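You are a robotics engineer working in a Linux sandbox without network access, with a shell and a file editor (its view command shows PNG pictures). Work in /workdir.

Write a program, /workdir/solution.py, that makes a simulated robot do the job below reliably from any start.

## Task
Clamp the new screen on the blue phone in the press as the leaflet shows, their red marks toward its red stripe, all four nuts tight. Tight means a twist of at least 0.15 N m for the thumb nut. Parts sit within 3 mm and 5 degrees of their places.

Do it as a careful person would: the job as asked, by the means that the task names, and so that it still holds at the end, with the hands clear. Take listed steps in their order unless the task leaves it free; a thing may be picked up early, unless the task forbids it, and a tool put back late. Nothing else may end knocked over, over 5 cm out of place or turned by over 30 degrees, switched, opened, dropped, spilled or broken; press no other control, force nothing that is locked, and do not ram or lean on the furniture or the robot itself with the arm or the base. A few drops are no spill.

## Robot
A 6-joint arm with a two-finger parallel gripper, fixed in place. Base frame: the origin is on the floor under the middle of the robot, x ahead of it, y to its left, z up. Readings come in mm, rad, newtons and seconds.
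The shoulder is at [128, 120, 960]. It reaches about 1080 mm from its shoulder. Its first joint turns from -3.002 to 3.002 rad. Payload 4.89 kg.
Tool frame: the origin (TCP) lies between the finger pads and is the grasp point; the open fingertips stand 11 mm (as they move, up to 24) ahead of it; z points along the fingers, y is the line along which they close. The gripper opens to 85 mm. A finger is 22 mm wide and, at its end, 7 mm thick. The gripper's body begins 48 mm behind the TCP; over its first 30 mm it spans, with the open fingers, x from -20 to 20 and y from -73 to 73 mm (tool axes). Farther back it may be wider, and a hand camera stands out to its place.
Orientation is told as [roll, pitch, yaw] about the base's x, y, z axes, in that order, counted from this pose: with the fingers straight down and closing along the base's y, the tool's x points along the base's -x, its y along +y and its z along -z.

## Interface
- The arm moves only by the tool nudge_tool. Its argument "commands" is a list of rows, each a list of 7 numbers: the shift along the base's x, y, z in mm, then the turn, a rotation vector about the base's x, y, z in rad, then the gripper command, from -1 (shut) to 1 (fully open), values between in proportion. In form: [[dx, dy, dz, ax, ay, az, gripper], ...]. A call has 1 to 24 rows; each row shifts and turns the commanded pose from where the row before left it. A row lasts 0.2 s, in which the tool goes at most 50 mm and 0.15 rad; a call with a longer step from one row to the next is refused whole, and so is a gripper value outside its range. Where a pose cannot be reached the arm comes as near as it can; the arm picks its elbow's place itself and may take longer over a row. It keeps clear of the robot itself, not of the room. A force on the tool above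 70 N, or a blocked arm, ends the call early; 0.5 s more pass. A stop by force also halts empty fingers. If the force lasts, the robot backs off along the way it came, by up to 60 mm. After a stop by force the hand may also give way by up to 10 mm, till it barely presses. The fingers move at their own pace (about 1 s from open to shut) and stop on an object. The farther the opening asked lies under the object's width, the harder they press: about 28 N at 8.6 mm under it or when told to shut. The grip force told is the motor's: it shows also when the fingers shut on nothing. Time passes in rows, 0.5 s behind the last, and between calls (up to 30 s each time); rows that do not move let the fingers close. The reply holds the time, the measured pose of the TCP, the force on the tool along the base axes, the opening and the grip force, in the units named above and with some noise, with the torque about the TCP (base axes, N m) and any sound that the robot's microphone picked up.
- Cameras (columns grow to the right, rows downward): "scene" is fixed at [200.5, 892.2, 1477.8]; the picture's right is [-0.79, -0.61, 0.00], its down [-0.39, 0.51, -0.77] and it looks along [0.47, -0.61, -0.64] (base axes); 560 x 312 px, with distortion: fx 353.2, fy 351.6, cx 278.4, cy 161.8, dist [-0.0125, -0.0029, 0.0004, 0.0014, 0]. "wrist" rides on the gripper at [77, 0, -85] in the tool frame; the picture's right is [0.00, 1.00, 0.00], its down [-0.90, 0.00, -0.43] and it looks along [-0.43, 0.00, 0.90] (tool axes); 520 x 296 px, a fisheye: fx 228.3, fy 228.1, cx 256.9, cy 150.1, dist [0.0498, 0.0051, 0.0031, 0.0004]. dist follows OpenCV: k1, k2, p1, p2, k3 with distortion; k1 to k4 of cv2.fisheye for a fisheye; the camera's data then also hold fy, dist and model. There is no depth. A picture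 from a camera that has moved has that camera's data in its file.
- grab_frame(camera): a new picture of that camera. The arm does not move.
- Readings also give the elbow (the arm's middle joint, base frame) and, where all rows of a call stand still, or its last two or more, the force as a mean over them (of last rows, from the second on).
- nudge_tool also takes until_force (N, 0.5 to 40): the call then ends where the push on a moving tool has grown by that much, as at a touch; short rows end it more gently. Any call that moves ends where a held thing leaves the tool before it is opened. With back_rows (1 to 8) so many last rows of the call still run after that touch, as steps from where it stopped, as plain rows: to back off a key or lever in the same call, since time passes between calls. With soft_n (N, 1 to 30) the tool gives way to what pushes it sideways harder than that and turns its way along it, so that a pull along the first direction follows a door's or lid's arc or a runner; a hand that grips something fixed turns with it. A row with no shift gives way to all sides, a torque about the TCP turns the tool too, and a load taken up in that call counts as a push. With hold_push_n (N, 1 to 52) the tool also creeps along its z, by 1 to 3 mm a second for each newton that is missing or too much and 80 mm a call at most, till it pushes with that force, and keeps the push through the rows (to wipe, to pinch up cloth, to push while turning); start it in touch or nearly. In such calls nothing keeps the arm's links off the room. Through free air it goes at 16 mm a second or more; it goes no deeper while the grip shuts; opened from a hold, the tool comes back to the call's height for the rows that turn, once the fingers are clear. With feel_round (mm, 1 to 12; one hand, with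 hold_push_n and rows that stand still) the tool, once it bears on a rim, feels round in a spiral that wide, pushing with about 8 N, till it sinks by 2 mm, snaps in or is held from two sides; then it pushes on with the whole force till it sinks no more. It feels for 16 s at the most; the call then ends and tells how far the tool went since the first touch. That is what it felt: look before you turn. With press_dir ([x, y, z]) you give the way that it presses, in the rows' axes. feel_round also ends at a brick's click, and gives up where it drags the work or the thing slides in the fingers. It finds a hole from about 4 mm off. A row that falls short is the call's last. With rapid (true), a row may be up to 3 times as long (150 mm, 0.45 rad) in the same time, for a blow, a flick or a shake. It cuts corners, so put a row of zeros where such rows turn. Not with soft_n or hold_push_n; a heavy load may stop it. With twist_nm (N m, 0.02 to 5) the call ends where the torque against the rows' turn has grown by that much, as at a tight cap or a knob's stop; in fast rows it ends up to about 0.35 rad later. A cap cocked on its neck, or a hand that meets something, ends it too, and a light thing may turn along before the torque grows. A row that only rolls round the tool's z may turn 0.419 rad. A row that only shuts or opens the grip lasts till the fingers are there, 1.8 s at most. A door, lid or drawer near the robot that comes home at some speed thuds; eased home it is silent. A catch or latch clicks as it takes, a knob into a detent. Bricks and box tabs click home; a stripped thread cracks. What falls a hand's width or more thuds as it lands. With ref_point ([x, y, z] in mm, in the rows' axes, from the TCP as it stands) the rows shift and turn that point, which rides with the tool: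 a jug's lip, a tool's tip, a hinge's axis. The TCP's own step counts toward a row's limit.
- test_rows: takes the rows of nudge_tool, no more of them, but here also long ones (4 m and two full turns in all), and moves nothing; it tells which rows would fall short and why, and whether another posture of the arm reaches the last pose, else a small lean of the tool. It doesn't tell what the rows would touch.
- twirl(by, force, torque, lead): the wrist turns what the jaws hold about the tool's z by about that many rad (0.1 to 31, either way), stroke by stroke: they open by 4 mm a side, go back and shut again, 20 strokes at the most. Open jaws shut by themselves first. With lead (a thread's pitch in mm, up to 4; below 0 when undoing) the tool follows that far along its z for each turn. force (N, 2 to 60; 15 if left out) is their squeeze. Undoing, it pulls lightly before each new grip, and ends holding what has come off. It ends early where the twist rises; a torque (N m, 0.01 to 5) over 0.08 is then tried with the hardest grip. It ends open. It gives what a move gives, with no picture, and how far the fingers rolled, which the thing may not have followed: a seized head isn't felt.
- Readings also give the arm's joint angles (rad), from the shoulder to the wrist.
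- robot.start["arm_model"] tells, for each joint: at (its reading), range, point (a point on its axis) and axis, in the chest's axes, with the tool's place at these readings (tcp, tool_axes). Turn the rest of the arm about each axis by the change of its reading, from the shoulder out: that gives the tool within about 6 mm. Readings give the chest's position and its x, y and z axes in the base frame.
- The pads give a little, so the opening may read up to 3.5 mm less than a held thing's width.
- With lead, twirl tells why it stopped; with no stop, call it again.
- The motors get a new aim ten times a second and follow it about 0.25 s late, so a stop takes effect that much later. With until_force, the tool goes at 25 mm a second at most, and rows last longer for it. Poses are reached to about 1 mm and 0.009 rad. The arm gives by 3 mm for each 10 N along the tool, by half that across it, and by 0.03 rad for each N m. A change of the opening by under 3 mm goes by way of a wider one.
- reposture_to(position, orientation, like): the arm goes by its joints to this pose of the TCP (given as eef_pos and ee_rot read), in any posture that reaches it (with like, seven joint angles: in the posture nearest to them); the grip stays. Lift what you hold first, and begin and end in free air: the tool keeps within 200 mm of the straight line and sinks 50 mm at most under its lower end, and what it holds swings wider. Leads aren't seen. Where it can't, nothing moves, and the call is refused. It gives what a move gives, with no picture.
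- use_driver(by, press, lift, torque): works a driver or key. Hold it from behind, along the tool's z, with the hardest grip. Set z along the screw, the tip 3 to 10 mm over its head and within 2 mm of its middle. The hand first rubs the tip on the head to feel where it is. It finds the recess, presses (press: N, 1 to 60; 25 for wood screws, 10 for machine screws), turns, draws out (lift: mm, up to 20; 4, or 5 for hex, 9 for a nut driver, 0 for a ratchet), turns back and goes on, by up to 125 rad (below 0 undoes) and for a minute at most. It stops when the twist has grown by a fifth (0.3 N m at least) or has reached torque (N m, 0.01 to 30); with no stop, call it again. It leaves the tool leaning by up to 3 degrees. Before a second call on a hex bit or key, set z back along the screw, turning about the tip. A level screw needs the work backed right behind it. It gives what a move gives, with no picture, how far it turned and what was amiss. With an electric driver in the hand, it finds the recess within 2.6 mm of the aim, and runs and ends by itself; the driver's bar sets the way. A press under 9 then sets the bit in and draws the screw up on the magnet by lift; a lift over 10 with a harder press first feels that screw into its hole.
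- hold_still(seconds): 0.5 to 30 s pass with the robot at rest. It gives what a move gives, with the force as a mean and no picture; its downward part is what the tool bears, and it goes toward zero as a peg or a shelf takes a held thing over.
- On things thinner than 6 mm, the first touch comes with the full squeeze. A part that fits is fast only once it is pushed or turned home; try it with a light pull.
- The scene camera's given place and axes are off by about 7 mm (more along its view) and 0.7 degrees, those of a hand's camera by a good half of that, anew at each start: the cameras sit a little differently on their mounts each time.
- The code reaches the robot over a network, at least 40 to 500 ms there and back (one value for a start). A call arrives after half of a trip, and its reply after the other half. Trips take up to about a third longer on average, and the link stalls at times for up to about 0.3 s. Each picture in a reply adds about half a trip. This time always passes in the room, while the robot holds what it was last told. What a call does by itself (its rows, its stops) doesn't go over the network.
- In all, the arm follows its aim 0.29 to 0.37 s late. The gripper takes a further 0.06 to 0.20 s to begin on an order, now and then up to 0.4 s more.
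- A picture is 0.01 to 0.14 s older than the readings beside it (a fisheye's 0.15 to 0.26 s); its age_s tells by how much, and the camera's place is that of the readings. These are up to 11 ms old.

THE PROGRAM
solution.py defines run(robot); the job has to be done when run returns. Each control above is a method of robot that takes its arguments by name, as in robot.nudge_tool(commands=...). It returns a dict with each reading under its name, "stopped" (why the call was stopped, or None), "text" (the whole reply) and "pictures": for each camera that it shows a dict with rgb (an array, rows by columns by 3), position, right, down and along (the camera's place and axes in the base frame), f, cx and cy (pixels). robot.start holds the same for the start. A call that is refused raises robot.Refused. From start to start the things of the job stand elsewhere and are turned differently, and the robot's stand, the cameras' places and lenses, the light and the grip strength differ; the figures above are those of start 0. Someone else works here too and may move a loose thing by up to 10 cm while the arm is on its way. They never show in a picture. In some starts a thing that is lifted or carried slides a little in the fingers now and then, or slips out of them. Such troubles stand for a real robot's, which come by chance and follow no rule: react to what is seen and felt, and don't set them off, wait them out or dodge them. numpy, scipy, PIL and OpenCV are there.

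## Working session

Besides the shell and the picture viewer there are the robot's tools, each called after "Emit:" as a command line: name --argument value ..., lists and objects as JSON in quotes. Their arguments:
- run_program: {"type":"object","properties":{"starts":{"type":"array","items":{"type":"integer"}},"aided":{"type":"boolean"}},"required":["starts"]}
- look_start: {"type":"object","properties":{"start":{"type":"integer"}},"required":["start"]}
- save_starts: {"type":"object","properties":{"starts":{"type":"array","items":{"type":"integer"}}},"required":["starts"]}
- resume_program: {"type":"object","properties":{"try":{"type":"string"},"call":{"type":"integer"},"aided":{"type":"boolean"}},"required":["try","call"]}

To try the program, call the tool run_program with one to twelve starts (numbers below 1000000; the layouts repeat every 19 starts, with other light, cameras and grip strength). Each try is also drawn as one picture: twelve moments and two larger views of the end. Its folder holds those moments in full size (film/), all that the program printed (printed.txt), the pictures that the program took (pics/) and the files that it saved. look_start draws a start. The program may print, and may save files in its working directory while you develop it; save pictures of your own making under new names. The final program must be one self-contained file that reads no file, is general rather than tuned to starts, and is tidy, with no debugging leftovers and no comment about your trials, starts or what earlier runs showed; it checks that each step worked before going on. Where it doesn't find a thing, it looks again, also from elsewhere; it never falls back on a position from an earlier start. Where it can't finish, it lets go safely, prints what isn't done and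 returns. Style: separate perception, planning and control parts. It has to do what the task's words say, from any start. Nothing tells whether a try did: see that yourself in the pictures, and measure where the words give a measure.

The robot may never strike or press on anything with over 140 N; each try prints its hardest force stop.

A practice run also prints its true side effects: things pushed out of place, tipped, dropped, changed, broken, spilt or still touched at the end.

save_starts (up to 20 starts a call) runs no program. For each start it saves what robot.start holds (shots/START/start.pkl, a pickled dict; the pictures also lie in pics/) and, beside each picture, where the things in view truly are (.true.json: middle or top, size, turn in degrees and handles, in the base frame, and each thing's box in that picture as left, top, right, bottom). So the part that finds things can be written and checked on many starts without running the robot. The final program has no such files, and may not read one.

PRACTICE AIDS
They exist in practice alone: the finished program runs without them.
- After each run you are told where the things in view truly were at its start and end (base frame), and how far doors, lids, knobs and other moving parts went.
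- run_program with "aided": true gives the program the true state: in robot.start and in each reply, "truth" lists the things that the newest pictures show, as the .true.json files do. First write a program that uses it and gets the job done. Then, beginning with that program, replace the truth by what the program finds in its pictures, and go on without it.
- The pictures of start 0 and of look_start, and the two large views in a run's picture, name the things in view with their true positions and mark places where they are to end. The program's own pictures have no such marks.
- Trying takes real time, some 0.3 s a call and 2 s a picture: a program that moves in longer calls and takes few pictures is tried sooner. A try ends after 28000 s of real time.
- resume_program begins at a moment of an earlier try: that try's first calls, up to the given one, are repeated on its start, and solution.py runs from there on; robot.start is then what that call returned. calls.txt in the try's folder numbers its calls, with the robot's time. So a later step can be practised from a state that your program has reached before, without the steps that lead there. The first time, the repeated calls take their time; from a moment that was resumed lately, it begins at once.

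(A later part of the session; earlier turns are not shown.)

```bash
cd /workdir && cat src/e_scene.py src/g_plan.py
```

```text
WORK_AREA = (280, 350)
PRESS_AREA = (120, 90)


class Scene:
    """What is known of the bench: the press, the leaflet and the parts."""

    def __init__(self, press, leaflet):
        self.press, self.leaflet = press, leaflet
        self.things = []
        self.rests = []

    @property
    def bench(self):
        return self.press[2, 3] - PRESS.size[2]

    @property
    def levels(self):
        """The bench, and the risers of the mats, which are level with the press's top."""
        return [self.bench, self.press[2, 3]]

    def loose(self, kind):
        return [thing for thing in self.things if thing.kind is kind and thing.seat is None]

    def vacant(self, seats):
        return [seat for seat in seats if all(thing.seat is not seat for thing in self.things)]

    def sits_in(self, thing, seat):
        miss = inverse(self.press @ seat.pose) @ thing.pose
        askew = abs(wrap(yaw_of(miss), thing.kind.period)) if thing.kind.period else 0.0
        return np.abs(place_of(miss)).max() < 2.1 and max(askew, tilt_of(miss)) < 0.085

    def could_hold(self, kind, pose):
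        """Whether a part could lie here: not on the leaflet, nor in another part."""
        behind, aside, _ = place_of(inverse(self.leaflet) @ pose)
        if behind > 0 and abs(aside) < LEAFLET_SIZE[0] / 2:
            return False
        return not any(apart(thing.pose, pose) < min(kind.size[1], thing.kind.size[1]) / 2
                       and abs(thing.pose[2, 3] - pose[2, 3]) < (15 if thing.seat is None else 1.5)
                       for thing in self.things)

    def mount(self, seat):
        self.things.append(Thing(seat.kind, self.press @ seat.pose, seat=seat))

    def examine(self, kind, pose, views, levels):
        """The part that the views clearly show near a pose, or None."""
        near = best_views(views, pose)
        thing = near and measure(kind, pose, near, levels)
        return thing if thing and thing.support > FAIR_SUPPORT and has_colour(thing, near) else None

    def search(self, kind, count, views, half, heights):
        """Add up to so many parts of a kind that the views show within a rectangle round the press."""
        low, high = self.press[:2, 3] - half, self.press[:2, 3] + half
        found = [self.examine(kind, pose, views, self.levels) for z in heights
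                 for score, pose in likely_poses(kind, views, low, high, z, count + 8)
                 if score > 0.4 and self.could_hold(kind, pose)]
        for thing in sorted(filter(None, found), key=lambda thing: -thing.support):
            if count and thing.support > GOOD_SUPPORT and self.could_hold(kind, thing.pose):
                self.things.append(thing)
                count -= 1

    def review(self, views):
        """Keep the loose parts that are still in their places, and note those that have got into their seats."""
        known = [thing for thing in self.things if thing.seat is None]
        self.things = [thing for thing in self.things if thing.seat is not None]
        for seat in next(filter(None, map(self.vacant, STEPS)), []):
            goal = self.press @ seat.pose
            seen = self.examine(seat.kind, goal, views, [goal[2, 3]])
            if seen and self.sits_in(seen, seat):
                self.mount(seat)
        for thing in known:
            seen = self.examine(thing.kind, thing.pose, views, self.levels)
            if seen and seen.support > GOOD_SUPPORT and self.could_hold(seen.kind, seen.pose):
                self.things.append(seen)

    def take_stock(self, views):
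        """Find all the parts that aren't mounted yet."""
        self.review(views)
        stack = max([thing.pose[2, 3] + thing.kind.size[2] for thing in self.things if thing.seat],
                    default=self.press[2, 3])
        for seats in STEPS:
            kind = seats[0].kind
            usual_first = self.levels if kind in (STOP, BAR, NUT) else self.levels[::-1]
            for half, heights in ((WORK_AREA, usual_first[:1]), (WORK_AREA, usual_first[1:]),
                                  (WORK_AREA, self.bench + np.array([6, 18])),
                                  (PRESS_AREA, np.arange(self.bench + 26, stack + 20, 7))):
                missing = len(self.vacant(seats)) - len(self.loose(kind))
                if missing > 0:
                    self.search(kind, missing, views, half, heights)
        if not self.rests:
            self.rests = [replace(thing) for thing in self.things]


# ======================================================================================
# Planning
# ======================================================================================

PLAY = 8.0
PITCHES = (0, 7, -7, 13, -13, 19, -19, 25, -25, 31, -31)
HOVER = 45.0
LEAST_CLEARANCE = 1.2
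GOOD_CLEARANCE = 6.0
TRAVEL_CLEARANCE = 10.0
TURNING_ROOM = 125.0
PUT_ASIDE_COST = 150.0
IMPOSSIBLE = 1e4


class Reach:
    """Which hand poses the arm reaches, from the lengths of its links."""

    def __init__(self, start):
        model = start["arm_model"]
        base, shoulder, _, elbow, wrist, bend, flange = np.array(model["point"])
        lateral = np.array(model["axis"][1])
        self.base = base + start["chest position"]
        self.length = sum(np.linalg.norm(np.cross(link, lateral)) for link in (elbow - shoulder, wrist - elbow))
        self.offset = (bend - base) @ lateral
        self.wrist_link = (bend - flange) @ model["axis"][5]
        self.hand_length = (model["tcp"] - bend) @ model["axis"][6]
        self.wrist_range = model["range"][6][1]

    def wrist_centre(self, hand):
        return transform(hand, (0, 0, self.hand_length)) - self.base

    def bearing(self, hand):
        """The angle of the first joint."""
        centre = self.wrist_centre(hand)
        return np.arctan2(centre[1], centre[0]) - np.arcsin(self.offset / np.linalg.norm(centre[:2]))

    def wound_yaw(self, hand):
        """The hand's yaw, counted the way that the last joint has to turn."""
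        return self.bearing(hand) + wrap(yaw_of(hand) - self.bearing(hand))

    def covers(self, hand):
        bearing = self.bearing(hand)
        lateral = np.array([-np.sin(bearing), np.cos(bearing), 0])
        outward = np.cross(lateral, hand[:3, 2])
        outward /= np.linalg.norm(outward)
        stretch = np.linalg.norm(self.wrist_centre(hand) - self.offset * lateral - self.wrist_link * outward)
        return stretch < self.length - 12 and abs(wrap(yaw_of(hand) - bearing)) < self.wrist_range - 0.15

    def pulled_in(self, hand):
        """The pose, moved toward the robot as far as is needed to reach it."""
        inward = (self.base - place_of(hand)) * [1, 1, 0]
        poses = (frame(*share * inward) @ hand for share in np.arange(0, 0.5, 0.01))
        return next((pose for pose in poses if self.covers(pose)), hand)

    def between(self, start, end, step, turn_step=0.12):
        """Evenly spaced poses from one pose to another."""
        ends = np.array([[*place_of(pose), self.wound_yaw(pose),
                          *Rotation.from_matrix(pose[:3, :3]).as_euler("xyz")[1::-1]] for pose in (start, end)])
        change = ends[1] - ends[0]
        count = int(np.ceil(max(np.linalg.norm(change[:3]) / step, np.abs(change[3:]).sum() / turn_step, 1)))
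        return [frame(*values) for values in np.linspace(*ends, count + 1)]


class Block:
    """A box that stands on a pose's origin."""

    def __init__(self, pose, size):
        self.half = np.array(size) / 2
        self.to_own = inverse(pose @ frame(z=self.half[2]))
        self.top = transform(pose, prism(rectangle(*size[:2]), size[2]))[:, 2].max()

    def distances(self, points):
        outside = np.abs(transform(self.to_own, points)) - self.half
        return np.linalg.norm(np.maximum(outside, 0), axis=-1) + np.minimum(outside.max(-1), 0)


def walls(scene):
    """Blocks that the hand has to go round: the leaflet, and the wall behind it with its sill."""
    width, height = LEAFLET_SIZE
    leaning = scene.leaflet @ frame(pitch=LEAFLET_LEAN) @ frame(100, width / 2 - 4, -80)
    return [Block(leaning, (200, 2 * width, height + 85)),
            *(Block(scene.leaflet @ frame(depth + 100, 0, z), (200, 2000, 1000)) for depth, z in BACK_ROOM)]


def clutter(scene, without=None):
    """Blocks that the hand can go over: the press and the parts."""
    return [Block(scene.press @ frame(z=-PRESS.size[2]), PRESS.size),
            *(Block(scene.press @ peg, PEG_SIZE) for peg in PEGS),
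            *(Block(scene.press @ frame(x, y), STUD_SIZE) for x, y in STUDS),
            *(Block(thing.pose, thing.kind.size) for thing in scene.things if thing is not without)]


def obstacles(scene, without=None):
    return walls(scene) + clutter(scene, without)


@lru_cache
def hand_points(*gaps):
    """Points that outline the hand with its fingers at each of these gaps."""
    points = np.vstack([fill_in(solid, 4) for gap in gaps for solid in finger_solids(gap)]
                       + [fill_in(solid, 10) for solid in UPPER_HAND + [PALM]])
    return points[np.unique(np.round(points / 3), axis=0, return_index=True)[1]]


def part_points(kind):
    return fill_in(prism(rectangle(*kind.size[:2]), 0, kind.size[2]), 5)


def clearance(hand, points, blocks, enough=25.0):
    """The least distance from points that ride with the hand to the blocks."""
    points = transform(hand, points)
    least = enough
    for block in blocks:
        if block.distances(place_of(hand)) < 140 + max(block.top - hand[2, 3], 0):
            low = points[points[:, 2] < block.top + least]
            least = block.distances(low).min(initial=least)
    return least


def clearance_cost(hand, kind, underside, blocks):
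    """The cost of closing or opening the fingers round a part here; what lies under the part doesn't count."""
    width, room = kind.size[1], GOOD_CLEARANCE
    for pose in (hand, raised(hand, HOVER)):
        tall = [block for block in blocks if block.top > underside + 1 + pose[2, 3] - hand[2, 3]]
        room = clearance(pose, hand_points(width, width + PLAY), tall, room)
        if room < LEAST_CLEARANCE:
            return IMPOSSIBLE
    return 3 * (GOOD_CLEARANCE - room)


def yaw_cost(hand):
    """The camera does best on the robot's side."""
    return 1.5 * abs(yaw_of(hand))


@dataclass
class Grasp:
    """The hand's pose in a part's frame, and the part's pose in the hand once the pads have squared it."""
    hand: np.ndarray
    in_hand: np.ndarray
    cost: float


def overhang(kind, in_hand):
    """How far the fingertips reach below a held part."""
    half = kind.size[1] / 2
    tips = box((-11, 11), (-half - 7, half + 7), (-fingertip(2 * half),))
    return -transform(inverse(in_hand), tips)[:, 2].min()


@lru_cache
def grasps_of(kind):
    """All the ways to hold a kind of part, the plainest first."""
    turns = {STOP: 4, WASHER: 24, NUT: 24}.get(kind, 2)
    width, grasps = kind.size[1], []
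    for turn, tip, shift, pitch, roll in itertools.product(
            np.arange(turns) * FULL_TURN / turns, kind.tips, kind.shifts, PITCHES, kind.rolls):
        cost = abs(pitch) + 4 * abs(roll) + abs(shift) + 3 * (tip - kind.tips[0])
        pitch, roll = np.radians([pitch, roll])
        if kind is STOP:
            shift += STOP_HOLE * (np.cos(turn) + np.sin(turn))
        height = tip + 11 * abs(np.sin(pitch)) + ((width + PLAY) / 2 + 7) * abs(np.sin(roll))
        at_tips = frame(yaw=turn) @ frame(shift, 0, height, 0, pitch)
        sunk = frame(z=fingertip(width) - width / 2 * abs(np.sin(roll)))
        grasps.append(Grasp(at_tips @ frame(roll=roll) @ frame(z=fingertip(width)), inverse(at_tips @ sunk), cost))
    return sorted(grasps, key=lambda grasp: grasp.cost)


def alike_poses(kind, pose):
    """The poses in which a part looks just as in this one."""
    return [pose @ frame(yaw=turn) for turn in np.arange(0, FULL_TURN - 0.01, kind.period or FULL_TURN / 12)]


class Planner:
    """Chooses parts, grasps, places to let go and ways between them."""

    def __init__(self, scene, reach):
        self.scene, self.reach = scene, reach

    def visit_cost(self, hand, kind, underside, blocks):
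        """The cost of coming down to a hand pose round a part."""
        if not (self.reach.covers(hand) and self.reach.covers(raised(hand, HOVER + 15))):
            return IMPOSSIBLE
        return clearance_cost(hand, kind, underside, blocks) + yaw_cost(hand)

    def seating_cost(self, kind, in_hand, goal, blocks=None):
        """The cost of bringing a held part to a pose in the press. A nut has to be held on the hand's axis."""
        if kind is NUT and (tilt_of(in_hand) > 0.07 or np.linalg.norm(in_hand[:2, 3]) > 1.6):
            return IMPOSSIBLE
        return self.visit_cost(goal @ inverse(in_hand), kind, goal[2, 3], blocks or obstacles(self.scene))

    def seating(self, in_hand, seat, blocks=None):
        """The least cost of putting a held part in its seat, with the part's pose there."""
        def least_cost(goal):
            return yaw_cost(goal @ inverse(in_hand))

        best = IMPOSSIBLE, None
        for goal in sorted(alike_poses(seat.kind, self.scene.press @ seat.pose), key=least_cost):
            if least_cost(goal) < best[0]:
                cost = self.seating_cost(seat.kind, in_hand, goal, blocks)
                best = (cost, goal) if cost < best[0] else best
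        return best

    def best_grasps(self, thing, seats):
        """For each seat the cheapest grasp with its cost, and whether the part can go straight there."""
        blocks = obstacles(self.scene, without=thing)
        best = [(IMPOSSIBLE, None, False)] * len(seats)
        for grasp in grasps_of(thing.kind):
            if grasp.cost >= max(entry[0] for entry in best):
                break
            picking = grasp.cost + self.visit_cost(thing.pose @ grasp.hand, thing.kind, thing.pose[2, 3], blocks)
            for index, seat in enumerate(seats):
                if picking < best[index][0]:
                    seating = self.seating(grasp.in_hand, seat, blocks)[0]
                    if picking + min(seating, PUT_ASIDE_COST) < best[index][0]:
                        best[index] = picking + min(seating, PUT_ASIDE_COST), grasp, seating < IMPOSSIBLE
        return best

    def next_move(self, things, seats):
        """The part to take next with its grasp and its seat, or None if none can be taken."""
        options = [self.best_grasps(thing, seats) for thing in things]
        pairs = zip(*linear_sum_assignment([[entry[0] for entry in row] for row in options]))
        row, column = min(pairs, key=lambda pair: options[pair[0]][pair[1]][0])
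        grasp = options[row][column][1]
        return grasp and (things[row], grasp, seats[column])

    def free_places(self, kind):
        """Poses where a part can lie, on risers if it came from some, those near the robot first."""
        rests = self.scene.rests
        risers = [rest.pose for rest in rests if rest.kind.size[:2] == kind.size[:2]
                  and abs(rest.pose[2, 3] - self.scene.press[2, 3]) < 1]
        on_bench = np.array([rest.pose[:2, 3] for rest in rests if abs(rest.pose[2, 3] - self.scene.bench) < 1]
                            + [self.scene.press[:2, 3]], np.float32)
        area = cv2.convexHull(on_bench)
        mats = [Block(at_height(rest.pose, self.scene.bench), np.add(rest.kind.size, 24))
                for rest in rests if rest.pose[2, 3] > self.scene.bench + 1]
        spots = [frame(*point) for point in level_grid(on_bench.min(0), on_bench.max(0), self.scene.bench, 10).reshape(-1, 3)
                 if cv2.pointPolygonTest(area, point[:2].tolist(), True) > 0]
        spots = [pose @ frame(yaw=yaw) for pose in spots for yaw in (0, np.pi / 2)
                 if clearance(pose @ frame(yaw=yaw), part_points(kind), mats) > 8]
        middle = self.scene.press @ frame(-120, -110)
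        return sorted(risers, key=lambda pose: pose[0, 3]) + sorted(spots, key=lambda pose: apart(pose, middle))

    def putting_aside(self, kind, in_hand):
        """The hand pose that sets a held part down where it can be taken afresh, or None."""
        blocks, points = obstacles(self.scene), part_points(kind)
        places = self.free_places(kind)
        for room in (18, 8):
            for place in places:
                if clearance(place, points, blocks) < room or not self.reach.covers(frame(*place_of(place) + [0, 0, 80])):
                    continue
                turns = alike_poses(kind, place) if kind.period < FULL_TURN else [place, place @ frame(yaw=np.pi)]
                hands = [pose @ inverse(in_hand) for pose in turns]
                cost, hand = min(((self.visit_cost(hand, kind, place[2, 3], blocks), hand) for hand in hands),
                                 key=lambda entry: entry[0])
                if cost < IMPOSSIBLE:
                    return hand
        return None

    def headroom(self, pose, points):
        """How far the hand has to rise from a pose to be clear of the press and the parts."""
        blocks = clutter(self.scene)
        return next((lift for lift in range(0, 150, 6) if clearance(
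            raised(pose, lift), points, blocks, TRAVEL_CLEARANCE) >= TRAVEL_CLEARANCE), 150)

    def hop(self, start, end, points, step):
        """Three legs of poses: up from the start, over all that lies between, and down to the end."""
        poses = self.reach.between(start, end, step)
        needs = np.array([self.headroom(pose, points) for pose in poses])
        index = np.arange(len(poses))
        lifts = (needs - 12 * np.maximum(np.abs(index[:, None] - index) - 1, 0)).max(1)
        lifts = np.minimum(np.maximum.accumulate(lifts), np.maximum.accumulate(lifts[::-1])[::-1])
        poses = [raised(pose, lift) for pose, lift in zip(poses, lifts)]
        return [self.reach.between(start, poses[0], step), poses, self.reach.between(poses[-1], end, step)]

    def drawn_back(self, pose, points):
        """The pose, moved straight back from the leaflet to where the hand is free to turn."""
        leaflet = self.scene.leaflet
        depth = max(place_of(inverse(leaflet) @ pose)[0] + TURNING_ROOM, 0)
        pose = frame(*-depth * leaflet[:3, 0]) @ pose
        return raised(pose, self.headroom(pose, points))

    def route(self, start, end, points, step):
        """The legs of a way for the hand, whose outline the points give."""
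        legs, blocks = self.hop(start, end, points, step), walls(self.scene)
        if not all(self.reach.covers(pose) and clearance(pose, points, blocks) > TRAVEL_CLEARANCE for pose in legs[1]):
            stations = [start, self.drawn_back(start, points), self.drawn_back(end, points), end]
            legs = [leg for pair in zip(stations, stations[1:]) for leg in self.hop(*pair, points, step)]
        return [leg[1:] for leg in legs if not np.allclose(leg[0], leg[-1])]


def survey_poses(middle, yaw=0.0):
    """Hand poses from which the camera sees the whole work area round a point."""
    spots = [(-100, 230), (10, 170), (10, 0), (-110, 40), (-110, -140), (20, -150), (60, -300), (-100, -310)]
    return [frame(middle[0] + x, middle[1] + y, middle[2] + 190, yaw) for x, y in spots]


def circling_poses(middle):
    """Hand poses from which the camera sees a point closely from many sides."""
    sides = [(-90, 0, 0), (-90, -25, 0), (0, 0, 25), (0, 0, 0), (0, 0, -25), (90, -25, 0), (90, 0, 0), (150, 0, 0)]
    return [frame(*middle, 0, pitch, roll) @ frame(yaw=yaw) @ frame(25, 0, 120) for yaw, pitch, roll in np.radians(sides)]
```

```bash
cd /workdir && cat src/m_arm.py src/p_job.py
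```

```text
# ======================================================================================
# Control: the arm
# ======================================================================================

FAST, CAREFUL, SLOW, CREEP = 40.0, 20.0, 6.0, 2.0
ROWS_PER_CALL = 24


class Setback(Exception):
    """A step didn't work."""


class Arm:
    """Moves to absolute poses through the robot's relative rows, and takes pictures."""

    def __init__(self, robot):
        self.robot, self.reach = robot, Reach(robot.start)
        self.reading = robot.start
        self.aim = self.pose
        self.opening = OPEN
        self.mount = np.zeros(6)

    @property
    def pose(self):
        roll, pitch, yaw = self.reading["ee_rot"]
        return frame(*self.reading["eef_pos"], yaw, pitch, roll)

    @property
    def gap(self):
        return self.reading["finger_gap"]

    def follow(self, poses, **options):
        """Go through the poses, one a row. Returns why the move was stopped, or None."""
        grip = float(np.clip(2 * self.opening / OPEN - 1, -1, 1))
        for first in range(0, len(poses), ROWS_PER_CALL):
            ends = poses[first:first + ROWS_PER_CALL]
            rows = [[*map(float, place_of(end) - place_of(start)), *map(float, turn_between(start, end)), grip]
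                    for start, end in zip([self.aim] + ends, ends)]
            self.reading = self.robot.nudge_tool(commands=rows, **options)
            stop = self.reading["stopped"] or next((key for key in self.reading if "out of reach" in key), None)
            self.aim = self.pose if stop else ends[-1]
            if stop:
                return stop
        return None

    def move(self, target, step=FAST, **options):
        """Go straight to the target. Returns why the move was stopped, or None."""
        return self.follow(self.reach.between(self.aim, target, step)[1:], **options)

    def reach_to(self, target, step=FAST, **options):
        """Go straight to the target through free air."""
        stop = self.move(target, step, **options)
        if stop:
            raise Setback(stop)

    def settle(self, target, within=0.45, tries=7):
        """Go to the target and correct what the joints' play leaves."""
        self.reach_to(target, SLOW)
        for _ in range(tries):
            miss = place_of(target) - place_of(self.pose)
            turn = turn_between(self.pose, target)
            if np.linalg.norm(miss[:2]) < within and abs(miss[2]) < 0.6 and np.abs(turn).max() < 0.006:
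                break
            self.aim = at_place(twist(np.r_[0, 0, 0, -0.7 * turn]) @ target, place_of(target) - 0.7 * miss)
            self.reach_to(target)

    def set_opening(self, opening):
        self.opening = opening
        self.follow([self.aim])

    def feel_in(self, push):
        """Bear down and feel round until the held part sinks into its guides."""
        self.follow([self.aim] * 4, hold_push_n=push, feel_round=3, press_dir=[0, 0, -1])
        self.aim = self.pose

    def twirl(self, angle, torque):
        """Turn a nut by up to this angle. Tells how far it went and whether its twist rose to the torque."""
        rolled, stop = 0.0, None
        for _ in range(3):
            self.reading = self.robot.twirl(by=angle - rolled, torque=torque, lead=np.sign(angle) * THREAD_PITCH)
            self.aim, self.opening = self.pose, self.gap
            rolled, stop = rolled + self.reading["fingers rolled"], self.reading["stopped"]
            if stop or abs(rolled) > abs(angle) - 1:
                break
        return rolled, "rose to the torque" in (stop or "")

    def look(self):
        self.reading = self.robot.hold_still(seconds=0.5)
        if np.linalg.norm(place_of(self.aim) - place_of(self.pose)) > 3:
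            self.aim = self.pose
        view = View(self.robot.grab_frame(camera="wrist")["pictures"]["wrist"], self.pose, self.gap)
        view.set_mount(self.mount)
        return view

    def overview(self):
        return View(self.robot.grab_frame(camera="scene")["pictures"]["scene"])


# ======================================================================================
# Control: the job
# ======================================================================================

SQUEEZE = 14.0
SEATED = 2.5
SNUG, TIGHT = 0.07, 0.25
FIRST_TURN, ROUND_TURN, ROUNDS = 24.0, 5.0, 9
BENCH_GUESS = 750.0
SETBACKS_PER_STEP = 6


class Job:
    """Mounts the parts in the leaflet's order and checks each step."""

    def __init__(self, robot):
        self.arm = Arm(robot)
        self.scene = self.planner = None
        self.held = None
        self.tight = []

    # Looking

    def views_from(self, poses):
        views = []
        for pose in map(self.arm.reach.pulled_in, poses):
            (self.travel if self.planner else self.arm.reach_to)(pose)
            views.append(self.arm.look())
        return views

    def locate_press(self):
        """The press and the pad, roughly. The arm looks from several places until they show."""
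        height = max(self.arm.pose[2, 3], 1000)
        for lookout in (at_height(self.arm.pose, height), *(frame(480, y, height) for y in (-300, 100, 400))):
            self.arm.reach_to(self.arm.reach.pulled_in(lookout))
            for spotter in (self.arm.overview(), self.arm.look()):
                spot = spot_pad(spotter, BENCH_GUESS)
                if spot is not None:
                    views = self.views_from([frame(spot[0] - 150, spot[1] + y, height) for y in (-150, 0, 150)])
                    landmarks = find_press(views, spotter, spot)
                    if landmarks:
                        return landmarks, views
        raise Setback("the press wasn't found")

    def survey(self):
        """Find the press, calibrate the hand camera on it, and find the leaflet and the parts."""
        landmarks, views = self.locate_press()
        press = landmarks[0]
        phone = likely_poses(PHONE, views, press.pose[:2, 3] - 320, press.pose[:2, 3] + 320, press.pose[2, 3], 1)
        landmarks += [Thing(PHONE, pose) for score, pose in phone if score > 0.4]
        middle = place_of(press.pose)
        views += self.views_from(survey_poses(middle) + circling_poses(middle + [0, -50, 0]))
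        self.arm.mount = calibrate(views, landmarks)
        if press.support < FAIR_SUPPORT:
            raise Setback("the press couldn't be measured")
        self.scene = Scene(press.pose, find_leaflet(views, press.pose))
        self.planner = Planner(self.scene, self.arm.reach)
        self.scene.take_stock(views)

    def take_stock(self, attempt):
        """Look over the bench again, from other sides at each attempt."""
        self.rise()
        middle = place_of(self.scene.press)
        poses = survey_poses(middle, (0, -1.2, 1.2)[attempt % 3]) + circling_poses(middle)[2:5]
        self.travel(poses[3])
        self.arm.set_opening(OPEN)
        self.scene.take_stock(self.views_from(poses))

    # Moving

    def rise(self):
        """Draw the hand up out of whatever it is near."""
        lift = self.scene.bench + 25 + HOVER - self.arm.pose[2, 3]
        self.arm.move(raised(self.arm.aim, max(lift, 5)), SLOW)

    def check_hold(self):
        if self.held and abs(self.arm.gap - self.held.kind.size[1] + 1) > 3.5:
            (name, width), self.held = (self.held.kind.name, self.held.kind.size[1]), None
            self.arm.set_opening(width + PLAY)
            raise Setback(f"the {name} isn't in the fingers")

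    def travel(self, target):
        """Go over all that stands between the hand and the target."""
        arm = self.arm
        points, step = hand_points(round(arm.gap), round(max(arm.opening, arm.gap))), FAST
        if self.held:
            points, step = np.vstack([points, transform(self.held.pose, part_points(self.held.kind))]), CAREFUL
        for leg in self.planner.route(arm.aim, target, points, step):
            stop = arm.follow(leg)
            self.check_hold()
            if stop:
                raise Setback(stop)

    def lower_round(self, hand):
        """Bring the open fingers down round a part. Their tips may come to touch what it lies on."""
        self.arm.reach_to(raised(hand, 28), CAREFUL)
        self.arm.reach_to(raised(hand, 7), SLOW, until_force=6)
        self.arm.settle(raised(hand, 7), within=0.7)
        self.arm.move(hand, CREEP, until_force=4)

    # Taking and placing

    def approach(self, thing, grasp):
        """Hover over a part and look at it again. Tells whether it still lies as the plan had it."""
        planned = thing.pose
        self.arm.opening = thing.kind.size[1] + PLAY
        self.travel(raised(planned @ grasp.hand, HOVER))
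        seen = track(thing, self.arm.look())
        if not seen:
            raise Setback(f"the {thing.kind.name} isn't where it was")
        thing.pose = seen.pose
        return apart(thing.pose, planned) < 4

    def pick(self, thing, grasp):
        arm, hand = self.arm, thing.pose @ grasp.hand
        self.lower_round(hand)
        arm.set_opening(thing.kind.size[1] - SQUEEZE)
        self.scene.things.remove(thing)
        self.held = Thing(thing.kind, raised(grasp.in_hand, (inverse(arm.pose) @ hand)[2, 3]))
        self.check_hold()
        stop = arm.move(raised(arm.aim, 16), SLOW)
        self.check_hold()
        if stop:
            raise Setback(stop)

    def inspect_held(self):
        seen = find_in_hand(self.held.kind, self.arm.look(), self.held.pose)
        self.check_hold()
        if seen.support > FAIR_SUPPORT - 0.1:
            self.held = seen

    def hover_over(self, seat):
        """Carry the held part over its seat. Returns the hand pose that seats it, or None if there is none."""
        for _ in range(2):
            goal = self.planner.seating(self.held.pose, seat)[1]
            if goal is None:
                return None
            self.travel(raised(goal @ inverse(self.held.pose), seat.entry + 14))
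            self.inspect_held()
            if self.planner.seating_cost(seat.kind, self.held.pose, goal) < IMPOSSIBLE:
                return goal @ inverse(self.held.pose)
        return None

    def insert(self, seat):
        """Lower the held part into its seat. Tells whether it got there."""
        arm = self.arm
        for _ in range(3):
            hand = self.hover_over(seat)
            if hand is None:
                return False
            rest = hand[2, 3] + max(seat.rest, overhang(seat.kind, self.held.pose))
            arm.settle(raised(hand, seat.entry + 3))
            arm.move(raised(hand, -3), CREEP, until_force=4)
            self.check_hold()
            if arm.pose[2, 3] > hand[2, 3] + SEATED:
                arm.feel_in(10)
                self.check_hold()
            if arm.pose[2, 3] < rest + SEATED:
                return True
            arm.move(raised(hand, seat.entry + 14), SLOW)
            self.check_hold()
        return False

    def let_go(self):
        """Open the fingers and draw them up. Returns the part as it was left."""
        arm, held, self.held = self.arm, self.held, None
        thing = Thing(held.kind, arm.pose @ held.pose)
        arm.set_opening(held.kind.size[1] + PLAY)
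        arm.move(raised(arm.aim, 20), SLOW)
        arm.move(raised(arm.aim, HOVER - 20), CAREFUL)
        return thing

    def put_aside(self):
        """Set the held part down in a free place, or else on whatever is under it."""
        arm = self.arm
        hand = self.planner.putting_aside(self.held.kind, self.held.pose)
        if hand is None:
            hand = at_height(arm.aim, self.scene.bench)
        else:
            self.travel(raised(hand, 20))
        arm.move(raised(hand, -4), CREEP, until_force=3)
        thing = self.let_go()
        thing = measure(thing.kind, thing.pose, [arm.look()], self.scene.levels)
        self.scene.things.append(thing)

    def mount_one(self, seats):
        """Take a loose part and put it in one of the seats."""
        kind = seats[0].kind
        things = self.scene.loose(kind)
        move = things and self.planner.next_move(things, seats)
        if not move:
            raise Setback(f"no {kind.name} can be taken")
        thing, grasp, seat = move
        if not self.approach(thing, grasp):
            return
        self.pick(thing, grasp)
        if not self.insert(seat):
            self.put_aside()
            return
        if kind is NUT:
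            self.arm.twirl(FIRST_TURN, SNUG)
        self.let_go()
        view = self.arm.look()
        seen = track(Thing(kind, self.scene.press @ seat.pose, seat=seat), view)
        if not (seen and has_colour(seen, [view]) and self.scene.sits_in(seen, seat)):
            raise Setback(f"the {kind.name} doesn't show in its seat")
        self.scene.mount(seat)

    def fill(self, seats):
        """One step of the leaflet. After a setback the bench is looked over again."""
        setbacks, unsure = 0, False
        for _ in range(2 * len(seats) + SETBACKS_PER_STEP):
            try:
                if unsure:
                    unsure = False
                    self.recover(setbacks - 1)
                if not self.scene.vacant(seats):
                    return
                self.mount_one(self.scene.vacant(seats))
            except Setback as setback:
                print(f"Looking again: {setback}")
                setbacks, unsure = setbacks + 1, True
        raise Setback(f"a {seats[0].kind.name} couldn't be mounted")

    def recover(self, attempt):
        if self.held:
            self.put_aside()
        self.take_stock(attempt)

    # The nuts

    def turn_nut(self, seat):
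        """Turn a mounted nut a little further. Tells whether it was tight already."""
        in_hand = grasps_of(NUT)[0].in_hand
        hand = self.scene.press @ seat.pose @ inverse(in_hand)
        self.arm.opening = NUT.size[1] + PLAY
        self.travel(raised(hand, 28))
        self.lower_round(hand)
        rolled, tight = self.arm.twirl(ROUND_TURN, TIGHT)
        self.arm.move(raised(self.arm.aim, 28), SLOW)
        return tight and rolled < 1

    def tighten(self):
        """Turn the nuts down crosswise, a little at a time so that the bars stay level, till none turns further."""
        for _ in range(ROUNDS):
            self.tight = [seat for seat in STEPS[-1] if self.turn_nut(seat)]
            if len(self.tight) == len(STEPS[-1]):
                return
        raise Setback("the thumb nuts don't get tight")

    # The whole

    def do(self):
        self.survey()
        for seats in STEPS:
            self.fill(seats)
        self.tighten()

    def withdraw(self):
        if self.held:
            self.put_aside()
        if self.planner:
            self.rise()
            self.travel(survey_poses(place_of(self.scene.press))[3])

    def undone(self):
        vacant = [seat for seats in STEPS for seat in (self.scene.vacant(seats) if self.scene else seats)]
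        return ([f"mounting a {seat.kind.name}" for seat in vacant]
                + ["tightening a thumb nut" for seat in STEPS[-1] if seat not in self.tight])


def run(robot):
    job = Job(robot)
    for stage in (job.do, job.withdraw):
        try:
            stage()
        except (Setback, robot.Refused) as setback:
            print(f"Stopped: {setback}")
    undone = job.undone()
    print("Not done: " + ", ".join(undone) if undone else "The screen is clamped and all four nuts are tight.")
```

```bash
cd /workdir && cat dev.py xlog.py xdrop.py ed.py mk.sh sm.sh cat.py cat2.py; ls runs shots | head -80
```

```text
import glob,json,sys
exec(''.join(open(f).read() for f in sorted(glob.glob('/workdir/src/[a-z]_*.py'))))
np.set_printoptions(suppress=True,linewidth=170,precision=2)
CAM=np.eye(4); CAM[:3,:3]=Rotation.from_matrix(np.array([[0,1,0],[.9035,0,.4287],[.4287,0,-.9035]]).T).as_matrix(); CAM[:3,3]=[-77.3,-.5,84.9]
def loadv(path,gap=85,mount=None):
    p=json.load(open(path.replace('.png','.json'))); p['rgb']=cv2.imread(path)[...,::-1].copy()
    v=View(p)
    if v.fisheye: v=View(p,v.told@inverse(CAM),gap)
    if mount is not None: v.set_mount(mount)
    v.path=path
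    return v
def save(path,rgb): cv2.imwrite(path,np.ascontiguousarray(np.clip(rgb,0,255).astype(np.uint8)[...,::-1]))
def overlay(v,things,k=4,mask=False,reach=2):
    im=cv2.resize(np.clip(v.rgb,0,255).astype(np.uint8),None,fx=k,fy=k,interpolation=cv2.INTER_CUBIC)
    if mask:
        cs,_=cv2.findContours(cv2.resize(v.clear,None,fx=k,fy=k,interpolation=cv2.INTER_NEAREST),cv2.RETR_LIST,cv2.CHAIN_APPROX_NONE); cv2.drawContours(im,cs,-1,(255,0,255),1)
    for t in things:
        m=match_edges(v,t.kind,t.pose,reach)
        if m is None: continue
        e=m.errors(t.pose)
        for p,ee,s in zip(v.project(transform(t.pose,m.points)),e,m.strength):
            q=(p+.5)*k-.5; cv2.circle(im,(int(q[0]*16),int(q[1]*16)),int(16*max(.7,k/4)),(0,255,0) if abs(ee)<1 and s>WEAKEST_EDGE else (255,0,0),-1,cv2.LINE_AA,4)
    return im
def crop(v,things,P,r=40,k=5,out=None,**kw):
    im=overlay(v,things,k,**kw); u,w=(v.project(np.array(P,float))+.5)*k
    im=cv2.getRectSubPix(im,(2*r*k,2*r*k),(round(u)+.5,round(w)+.5))[::-1,::-1]
    return im if out is None else cv2.resize(im,(out,out),interpolation=cv2.INTER_AREA)
def grid(ims,n):
    ims=list(ims)
    while len(ims)%n: ims.append(ims[0]*0)
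    return np.vstack([np.hstack(ims[i:i+n]) for i in range(0,len(ims),n)])
def show(t): return '%s %s yaw %.2f sup %.2f seen %.2f'%(t.kind.name,place_of(t.pose),np.degrees(yaw_of(t.pose)),t.support,t.share_seen)
def pics(run): return sorted(glob.glob(f'/workdir/runs/{run}/pics/*wrist.png'),key=lambda f:int(f.split('/')[-1].split('_')[0]))
def survey_run(s): return pics(('009' if s<29 else '010')+f'_start{s}')
def truth(s):
    T=[]
    for f in sorted(glob.glob(f'/workdir/shots/{s%19}/pics/*.true.json')):
        for t in json.load(open(f))['things']:
            if not any(u['name']==t['name'] and u['centre']==t['centre'] for u in T): T.append(t)
    return T
import pickle
KINDS={k.name:k for k in (PRESS,PHONE,SCREEN,PAD,PLATE,BAR,WASHER,STOP,NUT)}
KINDS.update({'yellow rubber pad':PAD,'nylon washer':WASHER})
def calibrated(s):
    m,th=pickle.load(open(f'/workdir/v/cal{s}.pkl','rb'))
    return [loadv(f,mount=m) for f in survey_run(s)[1:]],[Thing(KINDS[n],p) for n,p in th]
def mosaic(V,g):
    tot,w=0,1e-9
    for v in V:
        rgb,seen=top_view(v,g); d=place_of(v.pose)-g; k=seen*np.abs(d[...,2])**3/(d**2).sum(-1)**2
        tot=tot+rgb*k[...,None]; w=w+k
    return tot/w[...,None]
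import re
class Run:
    "log lines with the pictures they came from"
    def __init__(s,run):
        s.lines=open(f'/workdir/runs/{run}/log.txt').read().split('\n'); s.files=pics(run)[1:]; s.ev=[]; k=-1; gap=85; n=0
        s.mount=np.array(eval(re.search(r'MOUNT (\[.*?\])','\n'.join(s.lines)).group(1))); s.gaps=[]; s.calls=[]
        for l in s.lines:
            if m:=re.match(r'   #(\d+)',l): n=int(m.group(1))
            if m:=re.search(r'gap ([\d.]+)',l): gap=float(m.group(1))
            if 'pic wrist' in l: k+=1; s.gaps.append(gap); s.calls.append(n)
            if m:=re.match(r'(TRACK|INHAND|VERIFY) (FAILED )?([a-z ]+) \[(.*?)\] rpy \[(.*?)\] sup ([\d.]+)',l):
                p=np.array(m.group(4).split(),float); e=np.radians(np.array(m.group(5).split(),float))
                s.ev.append((m.group(1),m.group(3),k,frame(*p,e[2],e[1],e[0]),float(m.group(6))))
            if m:=re.match(r'STOCK press \[(.*?)\] \[(.*?)\] leaflet \[(.*?)\] \[(.*?)\]',l):
                s.press=frame(*np.array(m.group(1).split(),float),np.radians(float(m.group(2).split()[2]))); s.leaflet=frame(*np.array(m.group(3).split(),float),np.radians(float(m.group(4).split()[2])))
    def view(s,k): return loadv(s.files[k],s.gaps[k],s.mount)
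    def views(s,a,b): return [s.view(k) for k,n in enumerate(s.calls) if a<=n<=b]
    def events(s,what,name):
        for w,nm,k,p,sup in s.ev:
            if w==what and nm==name:
                v=s.view(k); yield v,Thing(KINDS[nm],v.hand@p if w=='INHAND' else p,sup)


# ---- development logging ----
import time as _time
np.set_printoptions(suppress=True,linewidth=200,precision=2)
_LOG=open('log.txt','w')
_N=[0,0]
def L(*a): print(*a,file=_LOG,flush=True)
def _e(p): return np.degrees(Rotation.from_matrix(p[:3,:3]).as_euler('xyz'))
def _show(t): return '%s %s rpy %s sup %.2f seen %.2f'%(t.kind.name,place_of(t.pose),_e(t.pose),t.support,t.share_seen)
class _Spy:
    def __init__(s,r): s.r=r; s.start=r.start; s.Refused=r.Refused
    def __getattr__(s,n):
        f=getattr(s.r,n)
        def g(**k):
            l=f(**k); _N[0]+=1
            if l.get('t',0)>4500: raise SystemExit('time cap')
            if n=='grab_frame': L('   #%d pic %s'%(_N[0],k['camera'])); return l
            if n=='hold_still': return l
            o={a:b for a,b in k.items() if a!='commands'}
            L('   #%d %s%s'%(_N[0],n[:5],len(k.get('commands',''))),o or '','t',l['t'],l['eef_pos'],np.degrees(l['ee_rot']),'F',l.get('mean force',l['ft_force']),l['ft_torque'],'gap',l['finger_gap'],l['finger_force'],('STOP '+l['stopped'][:130]) if l['stopped'] else '',
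              {a:b for a,b in l.items() if not a.startswith('stopped') and a not in ('t','eef_pos','ee_rot','ft_force','mean force','ft_torque','finger_gap','finger_force','text','joint angles','elbow','chest position','chest axes','pictures','truth',"joints allow a turn about the tool's z of")} or '')
            return l
        return g
def _wrap(obj,name,before=None,after=None):
    f=obj[name] if isinstance(obj,dict) else getattr(obj,name)
    def g(*a,**k):
        if before: before(*a,**k)
        r=f(*a,**k)
        if after: after(r,*a,**k)
        return r
    if isinstance(obj,dict): obj[name]=g
    else: setattr(obj,name,g)
_G=globals(); _T={}
def _stock(r,sc,views):
    L('STOCK press',place_of(sc.press),_e(sc.press),'leaflet',place_of(sc.leaflet),_e(sc.leaflet))
    for t in sc.things: L('  ',_show(t),'SEATED' if t.seat else '')
_wrap(Scene,'take_stock',after=_stock)
_wrap(_G,'calibrate',after=lambda r,v,l:L('MOUNT',repr(r.round(5).tolist()),[_show(t) for t in l]))
_wrap(_G,'track',after=lambda r,t,v:L('VERIFY' if t.seat else 'TRACK',*((_show(r),'moved',place_of(r.pose)-place_of(t.pose),'%.1f'%np.degrees(wrap(yaw_of(r.pose)-yaw_of(t.pose)))) if r else ('FAILED',_show(t)))))
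_wrap(_G,'find_in_hand',after=lambda r,k,v,ih:L('INHAND',_show(r),'d',place_of(r.pose)-place_of(ih),_e(r.pose@inverse(ih))))
_wrap(Planner,'next_move',after=lambda r,p,t,s:L('PLAN',r and (_show(r[0]),'grasp',place_of(r[1].hand),_e(r[1].hand),'cost %.0f'%r[1].cost,'seat',place_of(r[2].pose))))
_wrap(Planner,'putting_aside',after=lambda r,*a:L('ASIDE',r is not None and place_of(r)))
_wrap(Arm,'settle',before=lambda a,t,**k:L('SETTLE',place_of(t),_e(t)))
_wrap(Job,'insert',after=lambda r,j,s:L('INSERT',r,s.kind.name,j.held and 'miss %s %s'%(place_of(inverse(j.scene.press@s.pose)@j.arm.pose@j.held.pose),_e(inverse(j.scene.press@s.pose)@j.arm.pose@j.held.pose))))
_print=print
def print(*a,**k):
    if 'file' not in k: _print('>>>',*a,file=_LOG,flush=True); _print('#%d'%_N[0],*[str(x)[:110] for x in a])
    else: _print(*a,**k)
_run=run
def run(robot):
    t=_time.process_time()
    try: _run(_Spy(robot))
    except SystemExit as e: print(e)
    L('CPU',_time.process_time()-t)


# ---- development: let go of parts on the way ----
import pickle as _pickle
_D={'rows':None,'n':0,'truth':[],'job':None,'dropped':0}
_RNG=np.random.default_rng()
DROP_P=0.75
_pick=Job.pick
def _pick2(job,thing,grasp):
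    _D['job']=job
    _D['rows']=int(_RNG.integers(1,16)) if thing.kind.name.split(',')[0] in _D['kinds'] and _RNG.random()<DROP_P and _D['dropped']<_D['most'] else None
    return _pick(job,thing,grasp)
Job.pick=_pick2
class _Drop:
    def __init__(s,r): s.r=r; s.start=r.start; s.Refused=r.Refused
    def __getattr__(s,n): return getattr(s.r,n)
    def grab_frame(s,**k):
        l=s.r.grab_frame(**k)
        if 'truth' in l: _D['truth'].append((_N[0]+1,l['truth'])); _pickle.dump(_D['truth'],open('truth.pkl','wb'))
        return l
    def twirl(s,**k): return s.r.twirl(**k)
    def nudge_tool(s,commands,**k):
        job=_D['job']
        if job and job.held and _D['rows'] is not None:
            if k or any(abs(r[0])+abs(r[1])+abs(r[2])<1e-9 for r in commands): _D['rows']=None
            elif _D['rows']<len(commands) or (len(commands)<3 and _D['rows']>3 and commands[0][2]<0):
                i=min(_D['rows'],len(commands)-1); _D['rows']=None; g=commands[0][6]; _D['dropped']+=1
                wide=2*(job.held.kind.size[1]+10)/OPEN-1
                L('DROP',job.held.kind.name,'at',place_of(job.arm.aim@job.held.pose)+np.sum([r[:3] for r in commands[:i+1]],0)-place_of(job.scene.press))
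                s.r.nudge_tool(commands=[r[:6]+[wide if j>=i else g] for j,r in enumerate(commands)])
                return s.r.nudge_tool(commands=[[0]*6+[g]])
            else: _D['rows']-=len(commands)
        return s.r.nudge_tool(commands=commands,**k)
_fill=Job.fill
def _fill2(job,seats):
    if seats[0].kind.name in _D['kinds']: _D['dropped']=0; _D['most']=max(2,len(seats))
    try: _fill(job,seats)
    except Setback as e:
        print('GIVEUP',e)
        try: job.recover(0)
        except Setback: pass
        for seat in job.scene.vacant(seats): job.scene.mount(seat)
Job.fill=_fill2
SETBACKS_PER_STEP=4
FIRST_TURN=7.0
Job.tighten=lambda j:None
_run2=run
def run(robot):
    _D['kinds']=DROP_KINDS; _D['most']=2
    _run2(_Drop(robot))
DROP_KINDS=['corner stop','blue phone','new screen','rubber pad','pressure plate','clamp bar','washer','thumb nut']
def sub(f,a,b):
    s=open(f).read(); assert s.count(a)==1,(f,a,s.count(a)); open(f,'w').write(s.replace(a,b))
def between(f,a,b,new):
    s=open(f).read(); i=s.index(a); j=s.index(b,i) if b else len(s); open(f,'w').write(s[:i]+new+s[j:])
A,B,C,D,E,G,M,P=['src/'+n+'.py' for n in ('a_geometry','b_parts','c_view','d_search','e_scene','g_plan','m_arm','p_job')]
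#!/bin/bash
cd /workdir; cat src/[a-z]_*.py "$@" > solution.py; python3 -m py_compile solution.py
#!/bin/bash
# sm.sh run from to : compact log
./lg.sh $1 $2 $3 330 | grep -v "pic wrist\|^ [a-z ]* \[.*sup " | sed -e "s/{'until_force': \([0-9]\)}/touch\1/" -e 's/ F \[\([^]]*\)\] \[[^]]*\]/ F[\1]/' -e 's/stopped in row//' -e 's/, / /g' -e 's/\[ /[/g' -e 's/nudge/n/' -e 's/-0\. /0 /g' -e 's/ 0\. / 0 /g' | cut -c1-${4:-170}
from dev import *
TN={'rubber pad':'yellow rubber pad','washer':'nylon washer'}
def drops(run):
    R=Run(run); T=pickle.load(open(f'runs/{run}/truth.pkl','rb')); n=0; ev=[]
    for i,l in enumerate(R.lines):
        if m:=re.match(r'   #(\d+)',l): n=int(m[1])
        if l.startswith(('DROP','STOCK','>>>','INSERT','PLAN','VERIFY')): ev.append((n,i,l))
    out=[]
    for k,(n,i,l) in enumerate(ev):
        if not l.startswith('DROP'): continue
        m=re.match(r'DROP ([a-z ]+?)(, [a-z ]+)? at \[(.*)\]',l); name=m[1]; at=np.array(m[3].split(),float)+place_of(R.press)
        st=next((j for j in range(k,len(ev)) if ev[j][2].startswith('STOCK')),None)
        if st is None: continue
        b=ev[st][0]; tn=TN.get(name,name)
        def seen(lo,hi):
            r=[]
            for c,t in T:
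                if lo<=c<=hi:
                    for x in t:
                        if x['name']==tn and not any(np.linalg.norm(np.subtract(x['centre'],y['centre']))<2 for y in r): r.append(x)
            return r
        before=seen(0,n); after=seen(n+2,b)
        new=[x for x in after if not any(np.linalg.norm(np.subtract(x['centre'],y['centre']))<1.5 for y in before)] or after
        tr=min(new,key=lambda x:np.linalg.norm(np.subtract(x['centre'],at)[:2])) if new else None
        found=None
        for l2 in R.lines[ev[st][1]+1:ev[st][1]+26]:
            if (m:=re.match(r'   ([a-z ,]+) \[(.*?)\] rpy \[(.*?)\] sup ([\d.]+)',l2)) and m[1].startswith(name) and tr:
                p=np.array(m[2].split(),float)
                if np.linalg.norm(p[:2]-tr['centre'][:2])<14: found=(p,np.array(m[3].split(),float),float(m[4]),'SEATED' in l2)
        nxt=[]
        for e in ev[st+1:]:
            if e[2].startswith('DROP'): nxt.append('drop'); break
            if e[2].startswith('>>>'): nxt.append(e[2][19:60].replace(name,'').replace('the ','').replace('stopped in row','row')[:22]); 
            if e[2].startswith('VERIFY') and 'FAILED' not in e[2]: nxt.append('OK')
            if len(nxt)>=2 or 'OK' in nxt: break
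        out.append(dict(run=run,n=n,b=b,name=name,at=at,true=tr,found=found,next=nxt,R=R))
    return out
if __name__=='__main__':
    D=[d for r in sorted(glob.glob(f'runs/{sys.argv[1]}_*')) for d in drops(r.split('/')[1])]
    np.set_printoptions(precision=0,suppress=True)
    for name in sys.argv[2:]:
        for i,d in enumerate(x for x in D if x['name']==name):
            p=place_of(d['R'].press); f=d['found']; t=d['true']
            print(re.sub(r'[.] *',' ',' '.join(map(str,[i,d['run'][-2:],d['n'],'h%.0f'%(d['at'][2]-740),t and np.array(t['centre'])-p*[1,1,0]-[0,0,740],t and 't%d'%t['tilt'],f and (f[1][:2],int(f[2]*100)),*d['next']]))).replace('array',''))
from cat import *
D=[d for r in sorted(glob.glob(f'runs/{sys.argv[1]}_*')) for d in drops(r.split('/')[1])]
ims=[]; size=int(sys.argv[2])
for a in sys.argv[3:]:
    name,idx=a.split(':'); L=[x for x in D if name in x['name']]
    for i in map(int,idx.split(',')):
        d=L[i]; P=np.array(d['true']['centre']); V=d['R'].views(d['n']+3,d['b']); v=best_views(V,frame(*P))[0]
        r=int(max(KINDS[d['name']].size[0]*.62,36)*228/np.linalg.norm(place_of(v.pose)-P))
        im=np.ascontiguousarray(crop(v,[],P,r,4,size)); im=np.clip(im*(110/im.mean())**.7,0,255).astype(np.uint8); cv2.putText(im,f'{name}{i}',(3,14),0,.5,(255,0,255),1); ims.append(im)
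save('v/a.png',grid(ims,1560//size))
runs:
002_start1
003_start0
004_start0
005_start0
006_start0
007_start0
008_start0
009_start19
009_start20
009_start21
009_start22
009_start23
009_start24
009_start25
009_start26
009_start27
009_start28
010_start29
010_start30
010_start31
010_start32
010_start33
010_start34
010_start35
010_start36
010_start37
011_start38
012_start38
013_start38
013_start39
013_start40
014_start41
014_start42
014_start43
014_start44
014_start45
014_start46
014_start47
014_start48
014_start49
014_start50
014_start51
014_start52
015_start53
015_start54
015_start55
015_start56
015_start57
015_start58
015_start59
015_start60
016_start1
016_start20

shots:
0
1
10
11
12
13
14
15
16
17
18
2
3
4
5
6
7
8
9
```

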